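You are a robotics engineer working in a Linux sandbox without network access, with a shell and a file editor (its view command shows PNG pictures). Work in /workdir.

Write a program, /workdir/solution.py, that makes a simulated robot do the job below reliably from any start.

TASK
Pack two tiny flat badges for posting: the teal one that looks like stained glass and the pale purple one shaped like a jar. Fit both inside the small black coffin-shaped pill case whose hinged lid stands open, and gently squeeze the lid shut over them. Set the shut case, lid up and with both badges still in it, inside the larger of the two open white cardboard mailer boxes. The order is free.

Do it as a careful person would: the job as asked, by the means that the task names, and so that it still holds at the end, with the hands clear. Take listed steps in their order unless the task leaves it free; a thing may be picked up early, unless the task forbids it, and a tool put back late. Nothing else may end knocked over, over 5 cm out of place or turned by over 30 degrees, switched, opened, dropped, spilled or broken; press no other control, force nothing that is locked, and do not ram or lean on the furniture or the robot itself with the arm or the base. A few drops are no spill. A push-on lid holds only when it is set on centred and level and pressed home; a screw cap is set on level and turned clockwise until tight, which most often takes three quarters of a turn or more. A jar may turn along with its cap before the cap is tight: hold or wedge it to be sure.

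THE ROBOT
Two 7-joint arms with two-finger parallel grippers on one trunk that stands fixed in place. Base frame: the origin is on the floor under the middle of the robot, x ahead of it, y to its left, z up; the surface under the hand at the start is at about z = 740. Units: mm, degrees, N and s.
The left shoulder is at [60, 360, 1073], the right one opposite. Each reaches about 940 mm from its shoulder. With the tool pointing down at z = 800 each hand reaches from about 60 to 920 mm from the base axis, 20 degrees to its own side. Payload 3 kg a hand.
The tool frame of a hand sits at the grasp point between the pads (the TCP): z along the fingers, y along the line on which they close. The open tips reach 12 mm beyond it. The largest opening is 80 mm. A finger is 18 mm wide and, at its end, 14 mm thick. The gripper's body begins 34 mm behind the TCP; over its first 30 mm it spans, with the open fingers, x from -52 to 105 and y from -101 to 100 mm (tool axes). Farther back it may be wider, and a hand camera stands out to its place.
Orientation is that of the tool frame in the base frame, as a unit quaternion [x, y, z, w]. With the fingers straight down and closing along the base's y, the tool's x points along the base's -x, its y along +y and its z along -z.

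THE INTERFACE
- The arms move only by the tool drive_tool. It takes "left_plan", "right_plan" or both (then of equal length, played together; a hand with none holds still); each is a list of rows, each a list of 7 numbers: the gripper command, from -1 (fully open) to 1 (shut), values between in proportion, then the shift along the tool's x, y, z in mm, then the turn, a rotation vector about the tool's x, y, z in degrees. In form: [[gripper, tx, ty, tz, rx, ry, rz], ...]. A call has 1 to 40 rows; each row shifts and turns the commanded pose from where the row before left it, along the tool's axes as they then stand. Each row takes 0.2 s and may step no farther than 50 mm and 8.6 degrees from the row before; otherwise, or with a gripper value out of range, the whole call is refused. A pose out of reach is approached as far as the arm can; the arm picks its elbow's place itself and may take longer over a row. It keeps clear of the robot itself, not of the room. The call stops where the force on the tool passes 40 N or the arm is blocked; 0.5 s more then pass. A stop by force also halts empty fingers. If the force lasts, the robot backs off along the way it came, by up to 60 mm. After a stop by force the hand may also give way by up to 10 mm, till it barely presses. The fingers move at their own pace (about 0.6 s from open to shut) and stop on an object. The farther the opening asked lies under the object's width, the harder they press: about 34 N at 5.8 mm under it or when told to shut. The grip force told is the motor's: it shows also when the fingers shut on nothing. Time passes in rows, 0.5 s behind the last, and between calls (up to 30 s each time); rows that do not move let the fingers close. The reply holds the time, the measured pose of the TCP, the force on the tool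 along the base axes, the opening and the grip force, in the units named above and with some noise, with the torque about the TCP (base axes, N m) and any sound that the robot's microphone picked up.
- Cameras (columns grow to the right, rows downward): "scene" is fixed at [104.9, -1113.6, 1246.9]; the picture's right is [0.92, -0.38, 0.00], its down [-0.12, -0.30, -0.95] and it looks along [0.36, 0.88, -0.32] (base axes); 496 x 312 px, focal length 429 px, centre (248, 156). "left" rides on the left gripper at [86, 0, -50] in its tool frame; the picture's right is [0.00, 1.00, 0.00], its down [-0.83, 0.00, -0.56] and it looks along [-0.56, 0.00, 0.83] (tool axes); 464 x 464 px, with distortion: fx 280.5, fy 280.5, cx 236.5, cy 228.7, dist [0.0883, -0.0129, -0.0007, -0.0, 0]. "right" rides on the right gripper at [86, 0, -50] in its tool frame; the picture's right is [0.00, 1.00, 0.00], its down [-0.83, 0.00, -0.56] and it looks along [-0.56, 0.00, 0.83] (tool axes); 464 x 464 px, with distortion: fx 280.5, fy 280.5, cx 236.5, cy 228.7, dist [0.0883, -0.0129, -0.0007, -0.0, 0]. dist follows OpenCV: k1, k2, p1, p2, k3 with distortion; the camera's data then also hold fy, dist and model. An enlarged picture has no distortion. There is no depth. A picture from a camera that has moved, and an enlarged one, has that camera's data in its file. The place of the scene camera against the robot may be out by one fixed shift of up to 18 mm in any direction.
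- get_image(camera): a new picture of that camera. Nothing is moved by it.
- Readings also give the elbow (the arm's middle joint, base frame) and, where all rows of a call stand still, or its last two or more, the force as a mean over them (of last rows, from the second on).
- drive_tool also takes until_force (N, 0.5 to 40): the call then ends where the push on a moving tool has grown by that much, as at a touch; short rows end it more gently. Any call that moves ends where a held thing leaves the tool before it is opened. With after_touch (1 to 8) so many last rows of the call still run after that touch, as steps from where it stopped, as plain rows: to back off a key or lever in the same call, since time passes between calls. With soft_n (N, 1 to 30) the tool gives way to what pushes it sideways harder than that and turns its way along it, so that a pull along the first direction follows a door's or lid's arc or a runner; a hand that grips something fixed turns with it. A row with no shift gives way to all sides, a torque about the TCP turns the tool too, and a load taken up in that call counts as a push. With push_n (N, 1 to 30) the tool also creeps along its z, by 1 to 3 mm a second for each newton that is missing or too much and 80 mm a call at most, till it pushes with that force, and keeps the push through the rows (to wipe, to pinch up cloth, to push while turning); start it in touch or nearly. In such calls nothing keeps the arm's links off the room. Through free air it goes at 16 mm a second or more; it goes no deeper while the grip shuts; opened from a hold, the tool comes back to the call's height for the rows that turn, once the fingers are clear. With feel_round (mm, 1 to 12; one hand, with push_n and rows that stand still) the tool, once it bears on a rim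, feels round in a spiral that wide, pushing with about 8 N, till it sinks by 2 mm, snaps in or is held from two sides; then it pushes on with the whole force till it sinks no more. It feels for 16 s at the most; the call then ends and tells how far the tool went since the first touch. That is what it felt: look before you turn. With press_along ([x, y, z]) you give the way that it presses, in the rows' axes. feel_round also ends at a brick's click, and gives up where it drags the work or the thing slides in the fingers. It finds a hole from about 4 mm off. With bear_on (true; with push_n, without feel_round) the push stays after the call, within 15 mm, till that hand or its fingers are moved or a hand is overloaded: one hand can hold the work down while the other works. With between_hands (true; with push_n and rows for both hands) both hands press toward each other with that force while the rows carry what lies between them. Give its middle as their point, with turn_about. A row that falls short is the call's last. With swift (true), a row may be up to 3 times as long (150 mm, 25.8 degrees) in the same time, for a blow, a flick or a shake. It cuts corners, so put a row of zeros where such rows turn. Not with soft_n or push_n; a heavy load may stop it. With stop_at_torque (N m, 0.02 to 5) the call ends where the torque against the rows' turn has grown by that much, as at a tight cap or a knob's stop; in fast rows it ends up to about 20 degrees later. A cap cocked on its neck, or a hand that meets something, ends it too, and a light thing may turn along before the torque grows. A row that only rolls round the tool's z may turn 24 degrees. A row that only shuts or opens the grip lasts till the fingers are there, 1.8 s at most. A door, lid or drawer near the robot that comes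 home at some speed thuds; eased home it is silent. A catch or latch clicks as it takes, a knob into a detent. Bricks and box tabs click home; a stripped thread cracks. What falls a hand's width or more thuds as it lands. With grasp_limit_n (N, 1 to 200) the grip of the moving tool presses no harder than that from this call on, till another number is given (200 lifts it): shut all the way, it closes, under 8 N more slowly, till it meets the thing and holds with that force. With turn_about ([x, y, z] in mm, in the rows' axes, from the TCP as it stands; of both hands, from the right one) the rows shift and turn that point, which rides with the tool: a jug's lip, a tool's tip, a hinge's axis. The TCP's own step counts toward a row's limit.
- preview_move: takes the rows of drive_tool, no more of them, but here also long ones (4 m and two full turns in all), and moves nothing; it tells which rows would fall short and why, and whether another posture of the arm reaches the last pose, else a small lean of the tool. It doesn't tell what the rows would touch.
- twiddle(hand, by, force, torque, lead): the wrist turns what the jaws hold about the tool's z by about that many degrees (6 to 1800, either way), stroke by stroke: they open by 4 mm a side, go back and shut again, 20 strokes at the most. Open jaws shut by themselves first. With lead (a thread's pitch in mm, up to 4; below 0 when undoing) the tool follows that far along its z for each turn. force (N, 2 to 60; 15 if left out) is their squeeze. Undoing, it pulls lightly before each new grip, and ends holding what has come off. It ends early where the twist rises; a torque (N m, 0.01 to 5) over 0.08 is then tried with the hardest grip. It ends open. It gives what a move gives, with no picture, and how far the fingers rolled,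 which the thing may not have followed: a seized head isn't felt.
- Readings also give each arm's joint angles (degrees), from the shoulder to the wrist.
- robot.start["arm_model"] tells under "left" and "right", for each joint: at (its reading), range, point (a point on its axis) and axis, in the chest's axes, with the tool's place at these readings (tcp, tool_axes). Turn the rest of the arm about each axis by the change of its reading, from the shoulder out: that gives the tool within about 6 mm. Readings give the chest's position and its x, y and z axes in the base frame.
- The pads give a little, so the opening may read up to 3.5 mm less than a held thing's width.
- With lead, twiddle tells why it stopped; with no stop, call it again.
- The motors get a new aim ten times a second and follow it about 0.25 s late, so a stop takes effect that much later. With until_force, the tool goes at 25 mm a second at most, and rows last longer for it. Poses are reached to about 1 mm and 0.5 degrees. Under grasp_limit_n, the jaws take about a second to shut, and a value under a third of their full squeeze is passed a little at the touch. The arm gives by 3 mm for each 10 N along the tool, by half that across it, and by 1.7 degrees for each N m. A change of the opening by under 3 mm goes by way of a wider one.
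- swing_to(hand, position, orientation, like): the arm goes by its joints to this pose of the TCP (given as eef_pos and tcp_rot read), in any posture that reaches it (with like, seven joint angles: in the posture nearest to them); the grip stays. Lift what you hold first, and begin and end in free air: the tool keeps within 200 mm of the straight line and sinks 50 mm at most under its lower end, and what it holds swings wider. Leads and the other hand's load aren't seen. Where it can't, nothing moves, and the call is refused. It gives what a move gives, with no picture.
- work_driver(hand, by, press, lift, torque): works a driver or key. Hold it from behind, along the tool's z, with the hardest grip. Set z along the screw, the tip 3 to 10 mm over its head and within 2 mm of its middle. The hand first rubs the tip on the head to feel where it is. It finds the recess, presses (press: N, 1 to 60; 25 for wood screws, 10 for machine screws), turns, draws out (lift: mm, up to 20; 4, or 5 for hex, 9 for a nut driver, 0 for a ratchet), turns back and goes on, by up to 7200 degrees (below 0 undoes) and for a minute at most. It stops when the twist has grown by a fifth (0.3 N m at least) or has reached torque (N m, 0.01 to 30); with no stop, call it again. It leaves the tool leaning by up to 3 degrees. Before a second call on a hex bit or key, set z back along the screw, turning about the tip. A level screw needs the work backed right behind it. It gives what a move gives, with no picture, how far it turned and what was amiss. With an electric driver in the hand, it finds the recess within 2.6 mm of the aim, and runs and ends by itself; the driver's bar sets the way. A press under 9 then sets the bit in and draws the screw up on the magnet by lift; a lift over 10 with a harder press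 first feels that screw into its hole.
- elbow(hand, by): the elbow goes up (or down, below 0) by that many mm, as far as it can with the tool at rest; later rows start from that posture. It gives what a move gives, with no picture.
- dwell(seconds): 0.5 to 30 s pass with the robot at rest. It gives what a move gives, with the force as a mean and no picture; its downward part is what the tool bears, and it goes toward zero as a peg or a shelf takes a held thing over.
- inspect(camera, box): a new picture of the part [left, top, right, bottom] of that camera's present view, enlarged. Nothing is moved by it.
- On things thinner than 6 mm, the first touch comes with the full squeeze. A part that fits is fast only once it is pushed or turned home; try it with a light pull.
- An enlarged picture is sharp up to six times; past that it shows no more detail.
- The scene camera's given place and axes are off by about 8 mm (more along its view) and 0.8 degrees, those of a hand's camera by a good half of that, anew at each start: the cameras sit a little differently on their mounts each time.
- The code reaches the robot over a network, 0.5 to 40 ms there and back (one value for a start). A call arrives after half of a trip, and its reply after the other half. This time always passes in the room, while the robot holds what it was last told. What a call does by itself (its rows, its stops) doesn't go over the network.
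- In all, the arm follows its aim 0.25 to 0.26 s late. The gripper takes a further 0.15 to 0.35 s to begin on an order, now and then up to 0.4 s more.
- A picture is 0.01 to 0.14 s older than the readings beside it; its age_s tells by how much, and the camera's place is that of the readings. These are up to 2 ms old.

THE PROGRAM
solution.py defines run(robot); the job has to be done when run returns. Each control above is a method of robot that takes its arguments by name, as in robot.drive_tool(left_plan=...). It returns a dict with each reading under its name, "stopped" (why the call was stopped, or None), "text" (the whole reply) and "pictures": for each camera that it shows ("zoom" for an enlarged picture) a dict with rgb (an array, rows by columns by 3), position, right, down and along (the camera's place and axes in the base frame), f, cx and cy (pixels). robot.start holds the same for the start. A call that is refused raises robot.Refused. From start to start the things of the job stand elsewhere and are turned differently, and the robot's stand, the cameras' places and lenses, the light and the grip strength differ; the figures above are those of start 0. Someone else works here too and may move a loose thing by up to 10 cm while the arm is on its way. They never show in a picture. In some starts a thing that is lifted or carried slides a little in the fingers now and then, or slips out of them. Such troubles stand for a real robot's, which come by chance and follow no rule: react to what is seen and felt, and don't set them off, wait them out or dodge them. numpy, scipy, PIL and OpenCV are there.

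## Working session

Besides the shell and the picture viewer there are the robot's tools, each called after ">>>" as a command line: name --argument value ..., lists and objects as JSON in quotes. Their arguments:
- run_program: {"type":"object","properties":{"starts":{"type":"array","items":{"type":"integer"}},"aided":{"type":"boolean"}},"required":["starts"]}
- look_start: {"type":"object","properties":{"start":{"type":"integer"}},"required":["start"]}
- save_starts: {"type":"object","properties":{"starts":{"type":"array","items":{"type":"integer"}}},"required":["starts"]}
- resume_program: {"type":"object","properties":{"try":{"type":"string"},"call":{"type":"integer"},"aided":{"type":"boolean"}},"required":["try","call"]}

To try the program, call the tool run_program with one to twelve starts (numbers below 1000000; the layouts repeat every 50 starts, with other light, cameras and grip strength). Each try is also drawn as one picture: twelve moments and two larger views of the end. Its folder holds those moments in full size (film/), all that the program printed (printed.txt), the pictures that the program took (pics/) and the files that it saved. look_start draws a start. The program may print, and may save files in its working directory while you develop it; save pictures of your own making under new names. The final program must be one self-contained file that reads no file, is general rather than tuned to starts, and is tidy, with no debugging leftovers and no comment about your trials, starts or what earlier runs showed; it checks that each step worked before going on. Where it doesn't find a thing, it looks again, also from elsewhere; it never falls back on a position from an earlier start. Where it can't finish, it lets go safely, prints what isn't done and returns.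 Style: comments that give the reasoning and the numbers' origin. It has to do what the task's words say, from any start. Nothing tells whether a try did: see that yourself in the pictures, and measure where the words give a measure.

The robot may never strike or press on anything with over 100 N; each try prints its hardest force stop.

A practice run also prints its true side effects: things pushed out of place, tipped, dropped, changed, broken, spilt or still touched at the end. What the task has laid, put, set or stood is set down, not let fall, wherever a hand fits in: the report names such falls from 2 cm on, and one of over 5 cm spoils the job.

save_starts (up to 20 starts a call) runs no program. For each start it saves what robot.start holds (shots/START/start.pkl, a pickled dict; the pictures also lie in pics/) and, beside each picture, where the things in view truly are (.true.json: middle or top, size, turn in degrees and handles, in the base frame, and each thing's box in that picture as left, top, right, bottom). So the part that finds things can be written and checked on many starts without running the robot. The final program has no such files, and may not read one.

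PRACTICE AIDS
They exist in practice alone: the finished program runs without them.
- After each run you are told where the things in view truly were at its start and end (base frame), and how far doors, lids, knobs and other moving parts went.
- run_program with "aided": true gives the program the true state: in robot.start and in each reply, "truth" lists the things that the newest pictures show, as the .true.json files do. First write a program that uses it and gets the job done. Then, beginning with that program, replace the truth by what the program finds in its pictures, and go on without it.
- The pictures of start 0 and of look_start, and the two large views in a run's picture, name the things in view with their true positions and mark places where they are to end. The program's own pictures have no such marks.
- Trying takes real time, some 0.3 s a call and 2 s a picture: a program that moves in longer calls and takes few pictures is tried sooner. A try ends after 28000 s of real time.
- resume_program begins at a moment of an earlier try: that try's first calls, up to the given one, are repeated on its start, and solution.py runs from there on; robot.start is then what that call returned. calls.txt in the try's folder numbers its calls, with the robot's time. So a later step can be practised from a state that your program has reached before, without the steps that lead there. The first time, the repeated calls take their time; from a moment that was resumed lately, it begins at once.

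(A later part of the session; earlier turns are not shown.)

View /workdir/tmp/m.png

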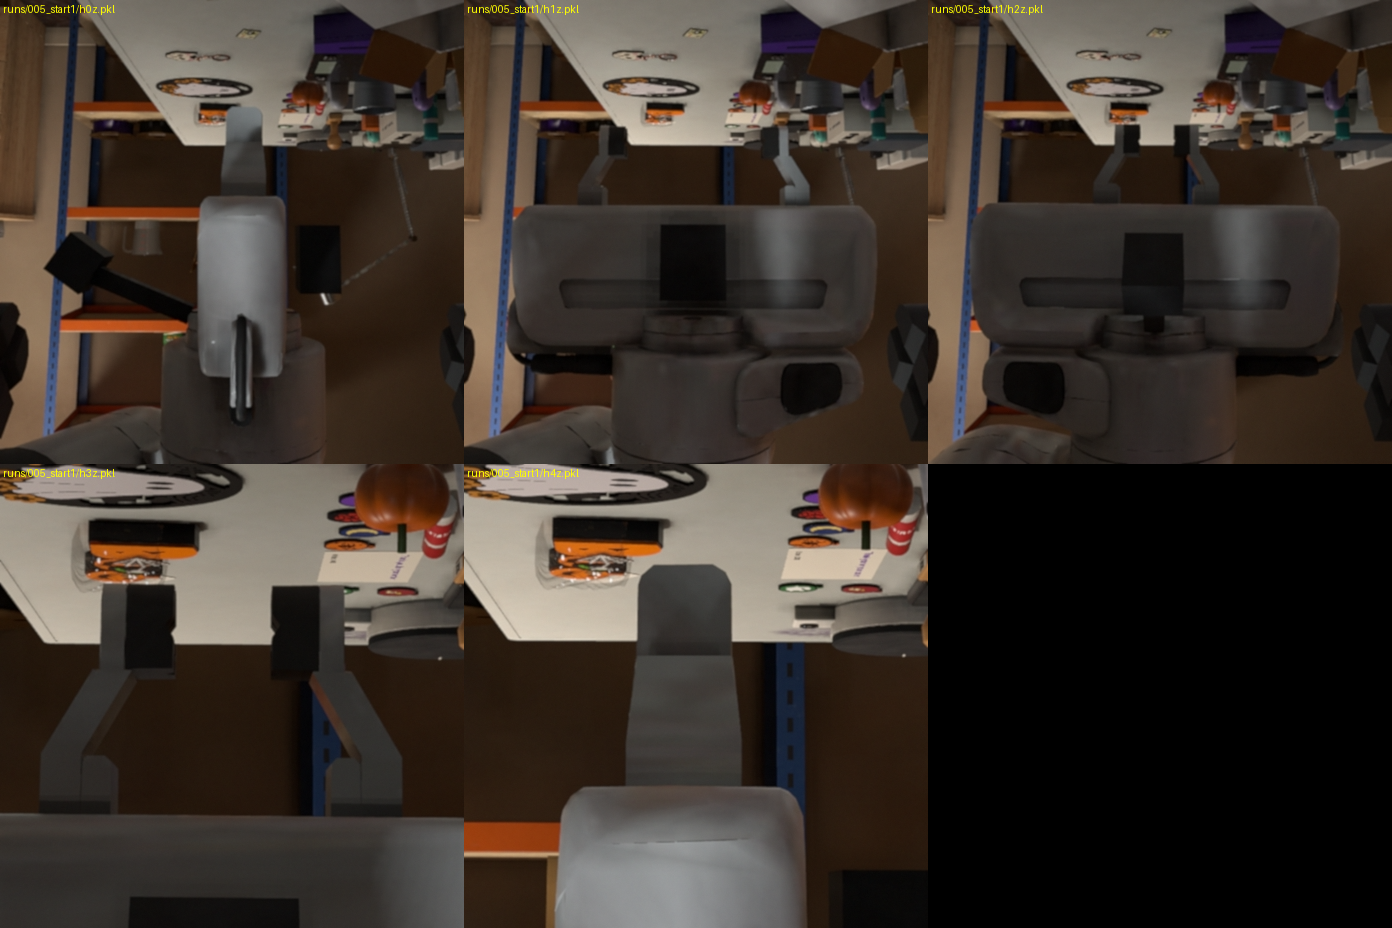

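```bash
cd /workdir && ls -la . src dev runs tmp | head -120 && cat src/a_view.py
```

```text
.:
total 44
drwxr-xr-x  9 agent agent 4096 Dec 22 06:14 .
drwxr-xr-x 22 root  root  4096 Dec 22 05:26 ..
drwxr-xr-x  2 agent agent 4096 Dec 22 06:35 dev
drwxr-xr-x  2 agent agent 4096 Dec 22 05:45 pics
drwxr-xr-x 19 agent agent 4096 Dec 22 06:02 runs
drwxr-xr-x 42 agent agent 4096 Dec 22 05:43 shots
-rw-r--r--  1 agent agent 3948 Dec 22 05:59 solution.py
drwxr-xr-x  2 agent agent 4096 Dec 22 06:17 src
drwxr-xr-x  3 agent agent 4096 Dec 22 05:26 start0
-rw-r--r--  1 agent agent  875 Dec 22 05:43 tab.py
drwxr-xr-x  2 agent agent 4096 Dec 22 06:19 tmp

dev:
total 80
drwxr-xr-x 2 agent agent 4096 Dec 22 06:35 .
drwxr-xr-x 9 agent agent 4096 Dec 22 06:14 ..
-rw-r--r-- 1 agent agent  799 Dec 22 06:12 bd.py
-rw-r--r-- 1 agent agent  891 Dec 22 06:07 calall.py
-rw-r--r-- 1 agent agent 3439 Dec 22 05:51 geo.py
-rw-r--r-- 1 agent agent 3072 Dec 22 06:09 hm.py
-rw-r--r-- 1 agent agent 1801 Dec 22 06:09 hm2.py
-rw-r--r-- 1 agent agent 2711 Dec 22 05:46 lib0.py
-rw-r--r-- 1 agent agent  713 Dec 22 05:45 mont.py
-rw-r--r-- 1 agent agent 1591 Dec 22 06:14 off.py
-rw-r--r-- 1 agent agent  430 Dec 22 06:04 sm.py
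-rw-r--r-- 1 agent agent  513 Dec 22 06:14 t1.py
-rw-r--r-- 1 agent agent  717 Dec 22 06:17 t2.py
-rw-r--r-- 1 agent agent  785 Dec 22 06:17 t3.py
-rw-r--r-- 1 agent agent  841 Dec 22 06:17 t4.py
-rw-r--r-- 1 agent agent 1772 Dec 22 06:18 t5.py
-rw-r--r-- 1 agent agent  561 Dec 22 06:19 t6.py
-rw-r--r-- 1 agent agent 1319 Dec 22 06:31 t7.py
-rw-r--r-- 1 agent agent  857 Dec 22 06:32 t8.py
-rw-r--r-- 1 agent agent  169 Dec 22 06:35 t9.py

runs:
total 76
drwxr-xr-x 19 agent agent 4096 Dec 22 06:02 .
drwxr-xr-x  9 agent agent 4096 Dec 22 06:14 ..
drwxr-xr-x  3 agent agent 4096 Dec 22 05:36 002_start1
drwxr-xr-x  4 agent agent 4096 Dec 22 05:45 004_start0
drwxr-xr-x  4 agent agent 4096 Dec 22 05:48 005_start1
drwxr-xr-x  4 agent agent 4096 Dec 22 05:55 006_start0
drwxr-xr-x  4 agent agent 4096 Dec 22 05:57 007_start1
drwxr-xr-x  4 agent agent 4096 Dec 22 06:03 008_start0
drwxr-xr-x  4 agent agent 4096 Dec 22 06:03 008_start12
drwxr-xr-x  4 agent agent 4096 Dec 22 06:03 008_start13
drwxr-xr-x  4 agent agent 4096 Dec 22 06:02 008_start16
drwxr-xr-x  4 agent agent 4096 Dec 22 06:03 008_start17
drwxr-xr-x  4 agent agent 4096 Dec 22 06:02 008_start2
drwxr-xr-x  4 agent agent 4096 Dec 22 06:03 008_start21
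drwxr-xr-x  4 agent agent 4096 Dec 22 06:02 008_start29
drwxr-xr-x  4 agent agent 4096 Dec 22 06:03 008_start34
drwxr-xr-x  4 agent agent 4096 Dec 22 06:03 008_start39
drwxr-xr-x  4 agent agent 4096 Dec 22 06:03 008_start4
drwxr-xr-x  4 agent agent 4096 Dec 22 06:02 008_start9

src:
total 44
drwxr-xr-x 2 agent agent  4096 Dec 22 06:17 .
drwxr-xr-x 9 agent agent  4096 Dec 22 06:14 ..
-rw-r--r-- 1 agent agent 15405 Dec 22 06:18 a_view.py
-rw-r--r-- 1 agent agent  4557 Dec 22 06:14 b_map.py
-rw-r--r-- 1 agent agent 11605 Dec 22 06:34 c_find.py

tmp:
total 480932
drwxr-xr-x 2 agent agent     4096 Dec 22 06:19 .
drwxr-xr-x 9 agent agent     4096 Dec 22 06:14 ..
-rw-r--r-- 1 agent agent     2149 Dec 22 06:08 cal.pkl
-rw-r--r-- 1 agent agent      252 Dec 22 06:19 found0.pkl
-rw-r--r-- 1 agent agent      252 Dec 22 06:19 found12.pkl
-rw-r--r-- 1 agent agent      252 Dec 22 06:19 found13.pkl
-rw-r--r-- 1 agent agent      252 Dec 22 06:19 found16.pkl
-rw-r--r-- 1 agent agent      252 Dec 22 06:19 found17.pkl
-rw-r--r-- 1 agent agent      252 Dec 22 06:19 found2.pkl
-rw-r--r-- 1 agent agent      252 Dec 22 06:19 found21.pkl
-rw-r--r-- 1 agent agent      252 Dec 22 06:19 found29.pkl
-rw-r--r-- 1 agent agent      252 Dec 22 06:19 found34.pkl
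-rw-r--r-- 1 agent agent      252 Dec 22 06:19 found39.pkl
-rw-r--r-- 1 agent agent      252 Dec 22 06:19 found4.pkl
-rw-r--r-- 1 agent agent      252 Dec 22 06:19 found9.pkl
-rw-r--r-- 1 agent agent  1132988 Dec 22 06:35 m.png
-rw-r--r-- 1 agent agent   339833 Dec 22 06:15 m1.png
-rw-r--r-- 1 agent agent  2664079 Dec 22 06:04 m2.png
-rw-r--r-- 1 agent agent 40575919 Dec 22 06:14 map0.pkl
-rw-r--r-- 1 agent agent 40575919 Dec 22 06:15 map12.pkl
-rw-r--r-- 1 agent agent 40575919 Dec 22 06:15 map13.pkl
-rw-r--r-- 1 agent agent 40575919 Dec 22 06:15 map16.pkl
-rw-r--r-- 1 agent agent 40575919 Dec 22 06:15 map17.pkl
-rw-r--r-- 1 agent agent 40575919 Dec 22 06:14 map2.pkl
-rw-r--r-- 1 agent agent 40575919 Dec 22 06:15 map21.pkl
-rw-r--r-- 1 agent agent 40575919 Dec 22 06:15 map29.pkl
-rw-r--r-- 1 agent agent 40575919 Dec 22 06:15 map34.pkl
-rw-r--r-- 1 agent agent 40575919 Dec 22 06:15 map39.pkl
-rw-r--r-- 1 agent agent 40575919 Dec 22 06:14 map4.pkl
-rw-r--r-- 1 agent agent 40575919 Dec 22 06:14 map9.pkl
-rw-r--r-- 1 agent agent   652928 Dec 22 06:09 top2.npy
-rw-r--r-- 1 agent agent   652928 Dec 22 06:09 top9.npy
"""Pack two badges into the coffin pill case, shut it and set it into the large white mailer.

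Both hand cameras first look the table over. Those pictures calibrate the cameras and give a
height map, against which every pose of a hand is checked. Each thing is measured again from
close by just before it is touched, and each step is checked before the next one begins.
Lengths are in mm, angles in degrees, forces in N.
"""
import itertools

import cv2
import numpy as np
from scipy import ndimage
from scipy.optimize import least_squares
from scipy.spatial.transform import Rotation

TABLE = 740.0  # given; a touch with the fingertips has the last word
UP = np.array([0.0, 0.0, 1.0])


class Stuck(Exception):
    """A step cannot be done as things stand; the text says why."""


# ---------------------------------------------------------------- geometry


def turn(axis, degrees):
    return Rotation.from_euler(axis, degrees, degrees=True).as_matrix()


def heading(yaw):
    return np.array([np.cos(np.radians(yaw)), np.sin(np.radians(yaw)), 0.0])


def bearing(vector):
    return float(np.degrees(np.arctan2(vector[1], vector[0])))


def wrapped(degrees, period=360.0):
    return (degrees + period / 2) % period - period / 2


def pointing_down(yaw, pitch=0.0, roll=0.0):
    """Tool axes with the fingers down. At yaw 0 they close along the base's y and the camera
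    is on the robot's side; a pitch of 34 makes the camera look straight down."""
    return turn("z", yaw) @ np.diag([-1.0, 1.0, -1.0]) @ turn("y", pitch) @ turn("x", roll)


def placed(points, spot):
    """Points given in the frame of a thing that stands at spot = (x, y, yaw), in the base frame."""
    return np.asarray(points, float) @ turn("z", spot[2]).T + [spot[0], spot[1], 0.0]


def prism(outline, low, high):
    return np.array([(x, y, z) for z in (low, high) for x, y in outline], float)


def block(xs, ys, zs):
    return np.array(list(itertools.product(xs, ys, zs)), float)


# The hand in its tool frame, from the given sizes and from pictures of it.
TIP = 12.3  # the fingertips lie this far beyond the TCP
PAD = 14.6  # thickness of a finger's end
CAMERA_AT = np.array([86.0, 0.0, -50.0])
CAMERA_ALONG = np.array([-0.563, 0.0, 0.826])


def finger_blocks(gap):
    """Each finger as two blocks (x, y and z ranges): its end, and the wider part behind it."""
    return [
        ((-wide, wide), (side * gap / 2, side * (gap / 2 + thick)), zs)
        for side in (-1, 1)
        for wide, thick, zs in ((8.8, PAD, (-5.0, TIP)), (11.0, 26.0, (-34.0, -5.0)))
    ]


def hand_blocks(gap):
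    body = ((-21, 21), (-101, 101), (-103, -34))
    motor = ((-52, -21), (-16, 16), (-80, -44))
    camera = ((21, 111), (-13, 13), (-82, -42))
    return finger_blocks(gap) + [body, motor, camera]


# ---------------------------------------------------------------- pictures


class Grid:
    """Square cells on a level plane: rows run along x, columns along y."""

    def __init__(self, low, high, cell):
        self.cell = cell
        self.first = np.array(low[:2], float) + cell / 2
        self.shape = tuple(int(round((b - a) / cell)) for a, b in zip(low[:2], high[:2]))

    @classmethod
    def around(cls, middle, reach, cell):
        return cls(np.array(middle[:2]) - reach, np.array(middle[:2]) + reach, cell)

    def index(self, points):
        return (np.asarray(points)[..., :2] - self.first) / self.cell

    def point(self, index):
        return self.first + np.asarray(index, float) * self.cell

    def read(self, layer, points):
        index = np.clip(np.rint(self.index(points)).astype(int), 0, np.array(self.shape) - 1)
        return layer[index[..., 0], index[..., 1]]

    def covered(self, parts):
        """The cells under convex parts."""
        mask = np.zeros(self.shape, np.uint8)
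        for part in parts:
            corners = np.rint(self.index(part)[:, ::-1] * 16).astype(np.int32)
            cv2.fillConvexPoly(mask, cv2.convexHull(corners), 1, shift=4)
        return mask > 0


class View:
    """A picture of a hand camera, undistorted, with the place that it was taken from."""

    def __init__(self, picture, mount, tcp, axes, gap):
        self.tcp, self.axes, self.gap = tcp, axes, gap
        self.told_place = np.array(picture["position"], float)
        told_axes = np.column_stack([picture[key] for key in ("right", "down", "along")])
        self.told_axes = Rotation.from_matrix(told_axes).as_matrix()
        # The given centre counts from the picture's edge, OpenCV's from the first pixel's middle.
        self.lens = np.array([[picture["f"], 0, picture["cx"] - 0.5],
                              [0, picture.get("fy", picture["f"]), picture["cy"] - 0.5],
                              [0, 0, 1]])
        self.size = picture["rgb"].shape[1::-1]
        maps = cv2.initUndistortRectifyMap(self.lens, np.array(picture.get("dist", [0.0] * 5)),
                                           None, self.lens, self.size, cv2.CV_32FC1)
        self.rgb = cv2.remap(picture["rgb"], *maps, cv2.INTER_CUBIC, borderMode=cv2.BORDER_REPLICATE)
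        self.grey = self.rgb.mean(axis=2, dtype=np.float32)
        self.framed = cv2.remap(np.ones(self.grey.shape, np.uint8), *maps, cv2.INTER_NEAREST) > 0
        self.remount(mount)
        self.mask_fingers()

    def remount(self, mount):
        """mount: how the camera truly sits, as a shift and a turn in its own axes."""
        self.place = self.told_place + self.told_axes @ mount[:3]
        self.look = self.told_axes @ Rotation.from_rotvec(mount[3:], degrees=True).as_matrix()

    def mask_fingers(self):
        self.clear = self.framed.copy()
        for ranges in finger_blocks(self.gap):
            self.hide(block(*ranges))

    def hide(self, tool_points):
        """Leave out the pixels behind a convex thing that rides with the tool, and 2 mm round it."""
        points = (tool_points[:, None] + block(*[(-2, 2)] * 3)).reshape(-1, 3)
        corners = np.rint(self.project(points @ self.axes.T + self.tcp)).astype(np.int32)
        self.clear &= cv2.fillConvexPoly(np.zeros(self.clear.shape, np.uint8),
                                         cv2.convexHull(corners), 1) == 0

    def project(self, points):
        seen = (np.asarray(points, float) - self.place) @ self.look @ self.lens.T
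        return seen[..., :2] / np.maximum(seen[..., 2:], 1.0)

    def rays(self, pixels):
        rays = np.column_stack([pixels, np.ones(len(pixels))]) @ np.linalg.inv(self.lens).T @ self.look.T
        return rays / np.linalg.norm(rays, axis=1, keepdims=True)

    def shadow(self, points, z):
        """Where points seem to lie on the level z, seen from here."""
        rays = np.asarray(points, float) - self.place
        return self.place + rays * (z - self.place[2]) / rays[:, 2:]

    def shows(self, points):
        columns, rows = np.rint(self.project(np.atleast_2d(points))).astype(int).T
        inside = (columns >= 0) & (rows >= 0) & (columns < self.size[0]) & (rows < self.size[1])
        return inside & self.clear[rows * inside, columns * inside]

    def mm_per_pixel(self, point):
        return float((np.asarray(point) - self.place) @ self.look[:, 2]) / self.lens[0, 0]

    def plane(self, grid, z, axes=np.eye(3), origin=np.zeros(3)):
        """The homography from the cells of grid, on the level z of some frame, to pixels."""
        cells = np.array([[0, grid.cell, grid.first[0]], [grid.cell, 0, grid.first[1]], [0, 0, z]])
        cells = axes @ cells
        cells[:, 2] += origin - self.place
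        return self.lens @ self.look.T @ cells

    def flatten(self, layer, grid, z, outside=0, how=cv2.INTER_LINEAR, **frame):
        """A layer of this picture as it would look from straight above if all lay on level z."""
        return cv2.warpPerspective(layer, self.plane(grid, z, **frame), grid.shape[::-1],
                                   flags=how | cv2.WARP_INVERSE_MAP, borderValue=(outside,) * 4)

    def flat_clear(self, grid, z):
        return self.flatten(self.clear.astype(np.uint8), grid, z, how=cv2.INTER_NEAREST) > 0


def blurred(layer, sigma):
    return cv2.GaussianBlur(np.asarray(layer, np.float32), (0, 0), sigma)


def disc(radius):
    return cv2.getStructuringElement(cv2.MORPH_ELLIPSE, (2 * int(round(radius)) + 1,) * 2)


def grown(mask, radius):
    return cv2.dilate(mask.astype(np.uint8), disc(radius)) > 0


def calibrate(views):
    """The true mount of a hand camera, which is off by up to 11 mm: the one with which the
    rays through matching spots of its pictures meet. None if the pictures share too little."""
    sift = cv2.SIFT_create(nfeatures=900, contrastThreshold=0.02, enable_precise_upscale=True)
    found = [sift.detectAndCompute(view.grey.astype(np.uint8), view.clear.astype(np.uint8))
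             for view in views]
    pairs = []
    for i, j in itertools.combinations(range(len(views)), 2):
        if min(len(found[i][0]), len(found[j][0])) > 5:
            matches = [best for best, second in cv2.BFMatcher().knnMatch(found[i][1], found[j][1], k=2)
                       if best.distance < 0.75 * second.distance]
            if len(matches) > 5:
                pairs.append((views[i], np.array([found[i][0][m.queryIdx].pt for m in matches]),
                              views[j], np.array([found[j][0][m.trainIdx].pt for m in matches])))

    def misses(mount):
        """By how many pixels each two rays miss each other, and at what height."""
        for view in views:
            view.remount(mount)
        miss, height = [np.zeros(0)], [np.zeros(0)]
        for a, pixels_a, b, pixels_b in pairs:
            ray_a, ray_b, base = a.rays(pixels_a), b.rays(pixels_b), b.place - a.place
            across = np.cross(ray_a, ray_b)
            square = np.maximum((across ** 2).sum(axis=1), 1e-12)
            far_a = (np.cross(base, ray_b) * across).sum(axis=1) / square
            far_b = (np.cross(base, ray_a) * across).sum(axis=1) / square
            miss.append(across @ base / np.sqrt(square) / np.hypot(far_a, far_b) * a.lens[0, 0])
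            height.append(a.place[2] + ray_a[:, 2] * far_a)
        return np.concatenate(miss), np.concatenate(height)

    mount = np.zeros(6)
    pull = np.array([0.05] * 3 + [0.4] * 3)  # weakly toward the told mount
    for gate, noise in ((20.0, 3.0), (3.0, 0.5), (1.2, 0.3)):
        miss, height = misses(mount)
        good = (np.abs(miss) < gate) & (height > TABLE - 20) & (height < TABLE + 160)
        if good.sum() < 80:
            return None
        mount = least_squares(lambda m: np.r_[misses(m)[0][good], m * pull], mount,
                              loss="cauchy", f_scale=noise).x
    for view in views:
        view.remount(mount)
        view.mask_fingers()
    return mount


def outline_of(view, parts, common):
    """Points all along the outline of convex parts in a picture: of what they cover together,
    or of what they have in common. Gives the mix of the parts' corners that makes each point,
    and the outward direction there."""
    corners = view.project(np.vstack(parts))
    starts = np.cumsum([0] + [len(part) for part in parts])
    hulls = [start + cv2.convexHull(corners[start:end].astype(np.float32), returnPoints=False).ravel()
             for start, end in zip(starts, starts[1:])]
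    sides = []
    for hull in hulls:
        step = corners[np.roll(hull, -1)] - corners[hull]
        length = np.maximum(np.linalg.norm(step, axis=1), 1e-9)
        sides.append((length, step[:, ::-1] * [1, -1] / length[:, None]))
    spacing = max(1.5, sum(length.sum() for length, _ in sides) / 260)
    slit = 3 / view.mm_per_pixel(parts[0].mean(axis=0))  # narrower gaps between parts don't show
    mixes, normals = [], []
    for own, (hull, (length, outward)) in enumerate(zip(hulls, sides)):
        along = np.arange(spacing / 2, length.sum(), spacing)
        side = np.searchsorted(np.cumsum(length), along)
        share = 1 - (np.cumsum(length)[side] - along) / length[side]
        mix = np.zeros((len(side), len(corners)))
        mix[np.arange(len(side)), hull[side]] = 1 - share
        mix[np.arange(len(side)), np.roll(hull, -1)[side]] += share
        keep = np.ones(len(side), bool)
        for other, out in itertools.product(set(range(len(parts))) - {own}, (0, 0 if common else slit)):
            probes = mix @ corners + out * outward[side]
            beyond = ((probes[:, None] - corners[hulls[other]]) * sides[other][1]).sum(axis=2)
            keep &= (beyond.max(axis=1) < 0) == common
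        mixes.append(mix[keep])
        normals.append(outward[side][keep])
    return np.vstack(mixes), np.vstack(normals)


def fit_outline(parts_at, start, trust, views, shade, step, reaches, common=False):
    """Move a model until its outline lies on the pictures' edges.

    parts_at(values) gives the model's convex parts; trust tells how far each value may be off
    at the start. shade(view) is a layer that falls by at least step from inside the outline to
    outside it. reaches (mm) are how far to look for that edge, round by round. Gives the values
    and the share of the outline that has such an edge within 0.8 mm (or 1.2 pixels) of it.
    """
    start, trust = np.array(start, float), np.array(trust, float)
    values, support = start.copy(), 0.0
    layers = [blurred(shade(view), max(0.6, view.lens[0, 0] / 900)) for view in views]
    for reach in reaches:
        parts = parts_at(values)
        corners = np.vstack(parts)
        edges, count = [], 0
        for view, layer in zip(views, layers):
            mix, normal = outline_of(view, parts, common)
            shown = view.shows(mix @ corners)
            if shown.sum() < 10:
                continue
            mix, normal = mix[shown], normal[shown]
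            scale = view.mm_per_pixel(corners.mean(axis=0))
            pace = max(0.5, 0.2 / scale)  # pixels between samples; a fall is taken over 6 of them
            half = int(np.ceil(max(reach / scale, 2.0) / pace))
            offsets = pace * np.arange(-half - 3, half + 4)
            pixels = view.project(mix @ corners)
            lines = (pixels[:, None] + offsets[:, None] * normal[:, None]).astype(np.float32)
            profile = cv2.remap(layer, lines, None, cv2.INTER_LINEAR, borderMode=cv2.BORDER_REPLICATE)
            fall = profile[:, :-6] - profile[:, 6:]
            peak = np.clip(fall.argmax(axis=1), 1, 2 * half - 1)
            before, at, after = (fall[np.arange(len(peak)), peak + k] for k in (-1, 0, 1))
            fine = np.clip((after - before) / np.maximum(4 * at - 2 * (before + after), 1e-6), -1, 1)
            target = pixels + (pace * (peak - half + fine))[:, None] * normal
            good = at > step
            edges.append((view, mix[good], normal[good], target[good], scale / max(0.8, 1.2 * scale)))
            count += len(good)
        if not count:
            return values, 0.0

        def misses(trial):
            points = np.vstack(parts_at(trial))
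            return np.concatenate([((view.project(mix @ points) - target) * normal).sum(axis=1) * unit
                                   for view, mix, normal, target, unit in edges])

        values = least_squares(lambda v: np.r_[misses(v), 0.3 * (v - start) / trust], values,
                               loss="cauchy", f_scale=max(0.4, reach / 4), max_nfev=12).x
        support = (np.abs(misses(values)) < 1).sum() / count
    return values, support
```

```bash
cd /workdir && cat src/b_map.py src/c_find.py
```

```text
# ---------------------------------------------------------------- the height map


def table_coloured(view):
    """Pixels that may show the bare table: its grey, in light or shade, under any colour cast."""
    rgb = blurred(view.rgb, 1.0) + 4
    grey = rgb.mean(axis=2)
    bright = np.percentile(grey[view.clear], 90)
    tint = np.log(rgb / grey[..., None])
    pale = view.clear & (grey > 0.5 * bright) & (grey < 250) & (np.abs(tint).max(axis=2) < 0.2)
    cast = np.median(tint[pale], axis=0) if pale.sum() > 500 else np.zeros(3)
    neutral = (np.abs(tint - cast).max(axis=2) < 0.11) | (rgb.min(axis=2) > 235)
    return neutral & (grey > 0.25 * bright)


class HeightMap:
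    """How high things stand on the table, and where it is bare.

    Where the pictures, laid on a level, agree in their fine detail, a surface lies on that level.
    Space in front of such a surface, or in front of table-coloured pixels, is free. All else is
    taken as solid, so plain dark things come out too large rather than too small.
    """

    grid = Grid((240, -600), (960, 420), 2.0)  # all of the table that the arms reach
    levels = np.arange(TABLE - 2, TABLE + 160, 3.0)

    def __init__(self, views):
        grid, levels = self.grid, self.levels
        agreement = self.agreement(views)
        depths, votes, seen = [], 0, 0
        for view in views:
            coloured = table_coloured(view)
            best = np.full(view.grey.shape, 0.15, np.float32)
            depth = np.where(coloured, TABLE, 2000).astype(np.float32)
            for z, layer in zip(levels, agreement):
                score = cv2.warpPerspective(layer, view.plane(grid, z), view.size)
                depth[score > best] = z
                best = np.maximum(best, score)
            depths.append(np.where(view.clear, depth, np.float32(3000)))
            clear = view.flat_clear(grid, TABLE)
            votes = votes + clear * view.flatten(coloured.astype(np.float32), grid, TABLE + 1)
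            seen = seen + clear
        bare = votes > np.maximum(0.4 * seen, 1.5)
        # Nothing stands between the robot and the table's front edge.
        front = np.argmax(bare.sum(axis=1) > 0.35 * np.maximum((seen > 1).sum(axis=1), 100)) + 3

        self.top = np.full(grid.shape, TABLE, np.float32)
        self.edges = np.zeros_like(agreement)
        below = np.ones(grid.shape, bool)
        for k, z in enumerate(levels[1:], 1):
            free, watched = np.zeros((2, *grid.shape), np.uint8)
            for view, depth in zip(views, depths):
                behind = view.flatten(depth, grid, z, 3000, cv2.INTER_NEAREST)
                free += behind < z - 3.1
                watched += behind < 3000
            solid = free < np.maximum(1, 0.3 * watched)
            solid[:front] = False
            self.edges[k] = np.maximum(agreement[k], 0) * solid
            # What neither shows detail nor rests on something is a blind spot in mid-air.
            below = solid & (grown(below, 1) | (agreement[k] > 0.15))
            self.top[below] = z
        self.bare = bare & (self.top < TABLE + 5)
        self.bare[:front] = False

    def agreement(self, views):
        """For each level and cell, the mean correlation of all pairs of pictures, less what
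        so few pictures would reach by chance."""
        details = []
        for view in views:
            log = np.log(blurred(view.rgb, 0.7) + 25)
            grey = log.mean(axis=2)
            detail = np.dstack([grey, (log[..., 0] - log[..., 2]) / 2, log[..., 1] - grey])
            usable = ~grown(~view.clear, 6)
            details.append(np.dstack([detail - blurred(detail, 3.0), usable]).astype(np.float32))
        layers = []
        for z in self.levels:
            total = np.zeros((*self.grid.shape, 3), np.float32)
            own, count = np.zeros((2, *self.grid.shape), np.float32)
            for view, detail in zip(views, details):
                flat = view.flatten(detail, self.grid, z)
                usable, flat = flat[..., 3] > 0.99, flat[..., :3]
                power = np.einsum("ijk,ijk->ij", flat, flat)
                gain = usable / np.sqrt(blurred(power, 1.8) + 0.03 ** 2)  # 0.03 is above the grain
                total += flat * gain[..., None]
                own += power * gain ** 2
                count += usable
            mean = (np.einsum("ijk,ijk->ij", total, total) - own) / np.maximum(count * (count - 1), 1)
            layers.append(blurred(mean, 1.8) * (count >= 3) - 0.7 / np.maximum(count, 1))
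        return np.array(layers, np.float32)


# ---------------------------------------------------------------- the pill case

# Measured by triangulation from close pictures. In the case's frame +y points to the coffin's
# head and +x to its front, the side with the catch; the hinge runs along the back of the leg.
CASE_OUTLINE = np.array([(-10.2, -45.9), (10.7, -43.4), (20.6, 19.3),
                         (10.6, 46.4), (-9.3, 44.1), (-22.2, 8.3)])
CASE_CAVITY = np.array([(-7.8, -43.1), (8.5, -41.2), (18.0, 19.1),
                        (8.9, 43.7), (-7.5, 41.8), (-19.6, 8.1)])
CASE_FLOOR, CASE_RIM, CASE_TOP = TABLE + 3.0, TABLE + 15.3, TABLE + 20.4
HINGE_AT, HINGE_AXIS = np.array([-11.5, -38.1, TABLE + 15.1]), heading(101.6)
LID_OPEN = 115.0  # the hinge's stop


def case_parts(case):
    """The corners of the tray and of the lid; case is (x, y, yaw, angle of the lid)."""
    swing = Rotation.from_rotvec(-case[3] * HINGE_AXIS, degrees=True).as_matrix()
    lid = (prism(CASE_OUTLINE, CASE_RIM + 0.2, CASE_TOP) - HINGE_AT) @ swing.T + HINGE_AT
    return [placed(prism(CASE_OUTLINE, TABLE, CASE_RIM), case), placed(lid, case)]


def darkness(view, point):
    """0 for the table's grey round point, 1 for black. The case's glossy walls mirror the table
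    at a third of its brightness; on this scale they count as mostly dark."""
    grid = Grid.around(point, 75, 3.0)
    near = view.flatten(view.grey, grid, TABLE)[view.flat_clear(grid, TABLE)]
    table = max(np.percentile(near if len(near) > 100 else view.grey, 75), 20)
    return (np.log(2 / (np.maximum(view.grey / table, 0.15) + 1)) / np.log(2 / 1.15)).astype(np.float32)


def fit_case(views, guess, reaches=(6, 3, 1.5)):
    """The case's place from its black outline, and the share of it that the pictures bear out."""
    return fit_outline(case_parts, guess, (8, 8, 8, 4), views, lambda view: darkness(view, guess),
                       0.1, reaches)


def nearest_views(views, point, count):
    showing = [view for view in views if view.shows(point + block((-40, 40), (-40, 40), [0])).all()]
    return sorted(showing, key=lambda view: np.linalg.norm(view.place - point))[:count]


def match_case(views, middle, reach, lids):
    """The place within reach of middle where the case's silhouette stands out best."""
    cell, half = 2.0, 90
    grid, stamp = Grid.around(middle, reach + half, cell), Grid.around(middle, half, cell)
    layers = [view.flatten(darkness(view, middle) * view.clear, grid, CASE_RIM) for view in views]
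    best = (-np.inf, None)
    for lid, yaw in itertools.product(lids, range(0, 360, 10)):
        parts, total = case_parts((middle[0], middle[1], yaw, lid)), 0
        for view, layer in zip(views, layers):
            inside = stamp.covered([view.shadow(part, CASE_RIM) for part in parts])
            ring = grown(inside, 4) & ~inside
            pattern = (inside / inside.sum() - ring / ring.sum()).astype(np.float32)
            total = total + cv2.matchTemplate(layer, pattern, cv2.TM_CCORR)
        if total.max() > best[0]:
            shift = np.array(np.unravel_index(total.argmax(), total.shape)) * cell - reach
            best = (total.max(), (middle[0] + shift[0], middle[1] + shift[1], yaw, lid))
    return best[1]


def find_case(views, lids, near=None):
    """The case anywhere in these pictures, or within 120 mm of near; None if it is not there."""
    grid = HeightMap.grid if near is None else Grid.around(near, 120, 2.0)
    total, count = 0, 0
    for view in views:
        clear = view.flat_clear(grid, CASE_RIM)
        layer = -np.log(view.grey + 20)
        total = total + clear * view.flatten(layer - np.median(layer[view.clear]), grid, CASE_RIM)
        count = count + clear
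    dark = total / np.maximum(count, 1)
    # A dark patch some 50 mm across, with lighter surroundings.
    patch = (blurred(dark, 6) - blurred(dark, 20)) * (count >= min(3, len(views)))
    peaks = np.argwhere((patch == ndimage.maximum_filter(patch, 25)) & (patch > 0.1))
    best = (0.6, None)
    for peak in sorted(peaks, key=lambda p: -patch[tuple(p)])[:8]:
        middle = np.r_[grid.point(peak), CASE_RIM]
        close = nearest_views(views, middle, 4)
        if close:
            case, support = fit_case(close, match_case(close, middle, 44, lids), (9, 5, 3, 1.5))
            if support > best[0]:
                best = (support, case)
    return best[1]


# ---------------------------------------------------------------- the mailer

# The larger mailer's inside, from close pictures. The smaller one is only 62 wide and 30 deep.
BOX_LENGTH, BOX_WIDTH, BOX_DEPTH = 155.5, 103.7, 66.0
BOX_FLAP = 46.0  # length of the dust flaps on its short walls


def rectangle(length, width, z):
    return np.array([(-1, -1, 0), (1, -1, 0), (1, 1, 0), (-1, 1, 0)]) * [length / 2, width / 2, 0] + z * UP


def box_parts(box):
    """The floor and the inner edge of the rim; box is (x, y, yaw of its length, z of its floor)."""
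    return [placed(rectangle(BOX_LENGTH, BOX_WIDTH, box[3] + up), box) for up in (0, BOX_DEPTH)]


def brownness(view):
    rgb = view.rgb.astype(np.float32) + 12
    return np.log(rgb[..., 0] / rgb[..., 2])


def fit_box(views, guess, reaches=(8, 4, 2, 1.5)):
    """The box's place from what shows of its brown floor between its white walls."""
    return fit_outline(box_parts, guess, (8, 8, 5, 1), views, brownness, 0.15, reaches, common=True)


def find_box(views, heights):
    """The large mailer: a rim of its size in the height map, white, round a brown floor."""
    grid = heights.grid
    levels = (heights.levels > TABLE + BOX_DEPTH - 6) & (heights.levels < TABLE + BOX_DEPTH + 45)
    edges, zs = heights.edges[levels], heights.levels[levels]
    stamp, guesses = Grid.around((0, 0), 101, grid.cell), []
    for yaw in range(0, 180, 3):
        outer, inner = (stamp.covered([placed(rectangle(BOX_LENGTH + more, BOX_WIDTH + more, 0), (0, 0, yaw))])
                        for more in (6, -4))
        rim = (outer & ~inner).astype(np.float32)
        score = cv2.filter2D(edges.max(axis=0), -1, rim / rim.sum(), borderType=cv2.BORDER_CONSTANT)
        for peak in np.argwhere((score == ndimage.maximum_filter(score, 21)) & (score > 0.1)):
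            guesses.append((score[tuple(peak)], *grid.point(peak), yaw, np.argwhere(rim) + peak - 50))
    tried, best = [], (0.5, None)
    for _, x, y, yaw, cells in sorted(guesses, key=lambda guess: -guess[0]):
        if len(tried) == 8 or any(np.hypot(x - a, y - b) < 15 and abs(wrapped(yaw - c, 180)) < 15
                                  for a, b, c in tried):
            continue
        tried.append((x, y, yaw))
        rows, columns = np.clip(cells, 0, np.array(grid.shape) - 1).T
        rim = zs[edges[:, rows, columns].sum(axis=1).argmax()]
        close = nearest_views(views, np.array([x, y, rim]), 4)
        if close:
            box, support = fit_box(close, (x, y, yaw, rim - BOX_DEPTH))
            if support > best[0]:
                best = (support, box)
    return best[1]


# ---------------------------------------------------------------- the badges

TEAL, JAR = "teal badge", "jar badge"
# Both are 24 long and 19 wide: one an oval 3 thick, the other an octagon 2 thick.
BADGE_THICKNESS = {TEAL: 3.0, JAR: 2.0}
# Their colours against the table's, as logarithms, and by how much light and camera change them:
# brightness, green over red, blue over green, and the scatter of red over blue. The last is large
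# for the teal badge's teal and orange panes, the third for the jar's lavender.
BADGE_COLOUR = {TEAL: ((-0.52, 0.04, -0.095, 0.17), (0.28, 0.06, 0.07, 0.11)),
                JAR: ((-0.09, -0.01, 0.14, 0.035), (0.25, 0.04, 0.06, 0.04))}


def log_colours(view, grid, z):
    """The picture laid on the level z, smoothed so that near and far pictures come out alike."""
    scale = (view.place[2] - z) / view.lens[0, 0]
    return np.log(view.flatten(blurred(view.rgb, 0.5 * grid.cell / scale), grid, z) + 15)


def unlikeness(kind, colours, cell):
    """How far the 16 mm disc round each cell is from a badge's colours; under 1 it may be one."""
    weights = disc(8 / cell) / disc(8 / cell).sum()
    red, green, blue = cv2.split(cv2.filter2D(colours, -1, weights))
    square = cv2.filter2D((colours[..., 0] - colours[..., 2]) ** 2, -1, weights)
    scatter = np.sqrt(np.maximum(square - (red - blue) ** 2, 0))
    usual, leeway = BADGE_COLOUR[kind]
    seen = np.dstack([(red + green + blue) / 3, green - red, blue - green, scatter])
    return np.sqrt((((seen - usual) / leeway) ** 4).sum(axis=2))


def measure_badge(view, near, floor):
    """The place of the badge within 8 mm of near, from the patch that differs from the ground
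    round it, and how cleanly it stands out (1 at best)."""
    cell = 0.5
    grid = Grid.around(near, 28, cell)
    points = grid.point(np.indices(grid.shape).transpose(1, 2, 0))
    radius = np.linalg.norm(points - near[:2], axis=2)
    colours = log_colours(view, grid, floor + 1.2)
    around = colours[(radius > 16) & (radius < 22)]
    light = around.mean(axis=1)
    colours -= np.median(around[light >= np.percentile(light, 30)], axis=0)
    light = colours.mean(axis=2)
    # Shadows change the brightness but hardly the tint, so the tint counts for more.
    odd = np.hypot(light / 0.35, np.abs(colours - light[..., None]).max(axis=2) / 0.045) > 1
    odd = cv2.morphologyEx(odd.astype(np.uint8), cv2.MORPH_CLOSE, disc(1.5 / cell))
    inside, ring = radius < 10.5, (radius > 13) & (radius < 17)
    score = cv2.filter2D(odd.astype(np.float32), -1, inside / inside.sum() - ring / ring.sum())
    score = blurred(score, 1 / cell) * (radius < 8)
    middle = points[np.unravel_index(score.argmax(), score.shape)]
    patch = points[ndimage.binary_fill_holes(odd & (np.linalg.norm(points - middle, axis=2) < 14.5))]
    if len(patch) < 10:
        return np.r_[middle, 0, floor], 0.0
    # Seen at a slant, the badge's 2.5 mm side adds to its length toward the camera.
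    slant = (middle - view.place[:2]) / (view.place[2] - floor) * 2.5
    spread = np.cov(patch.T) - 2.6 * np.outer(slant, slant) / max(np.linalg.norm(slant), 1e-6)
    return np.r_[patch.mean(axis=0), bearing(np.linalg.eigh(spread)[1][:, 1]), floor], score.max()


def find_badge(views, kind, near=None, reach=150, floor=TABLE):
    """Where most of the pictures show this badge, anywhere or within reach of near; else None."""
    cell = 2.0
    grid = HeightMap.grid if near is None else Grid.around(near, reach + 30, cell)
    sightings = []
    for view in views:
        ground = cv2.medianBlur(view.flatten(view.rgb, grid, floor + 1), 31).astype(np.float32)
        unlike = unlikeness(kind, log_colours(view, grid, floor + 1) - np.log(ground + 15), cell)
        unlike[grown(~view.flat_clear(grid, floor), 12 / cell)] = np.inf
        labels, count = ndimage.label(unlike < 1.3)
        patches = sorted(range(1, count + 1), key=lambda label: -np.sum(labels == label))
        for centre in ndimage.center_of_mass(unlike < 1.3, labels, patches[:4]):
            badge, score = measure_badge(view, grid.point(centre), floor)
            if score > 0.5 and grid.read(unlike, badge) < 1.3:
                sightings.append(np.r_[badge, score])
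    if not sightings:
        return None
    sightings = np.array(sightings)
    together = np.linalg.norm(sightings[:, None, :2] - sightings[:, :2], axis=2) < 4
    group = sightings[together[np.argmax(together @ sightings[:, 4])]]
    if len(group) < min(2, len(views)):
        return None
    yaw = np.angle(np.exp(2j * np.radians(group[:, 2])).sum(), deg=True) / 2
    return np.r_[np.median(group[:, :2], axis=0), yaw, floor]
```

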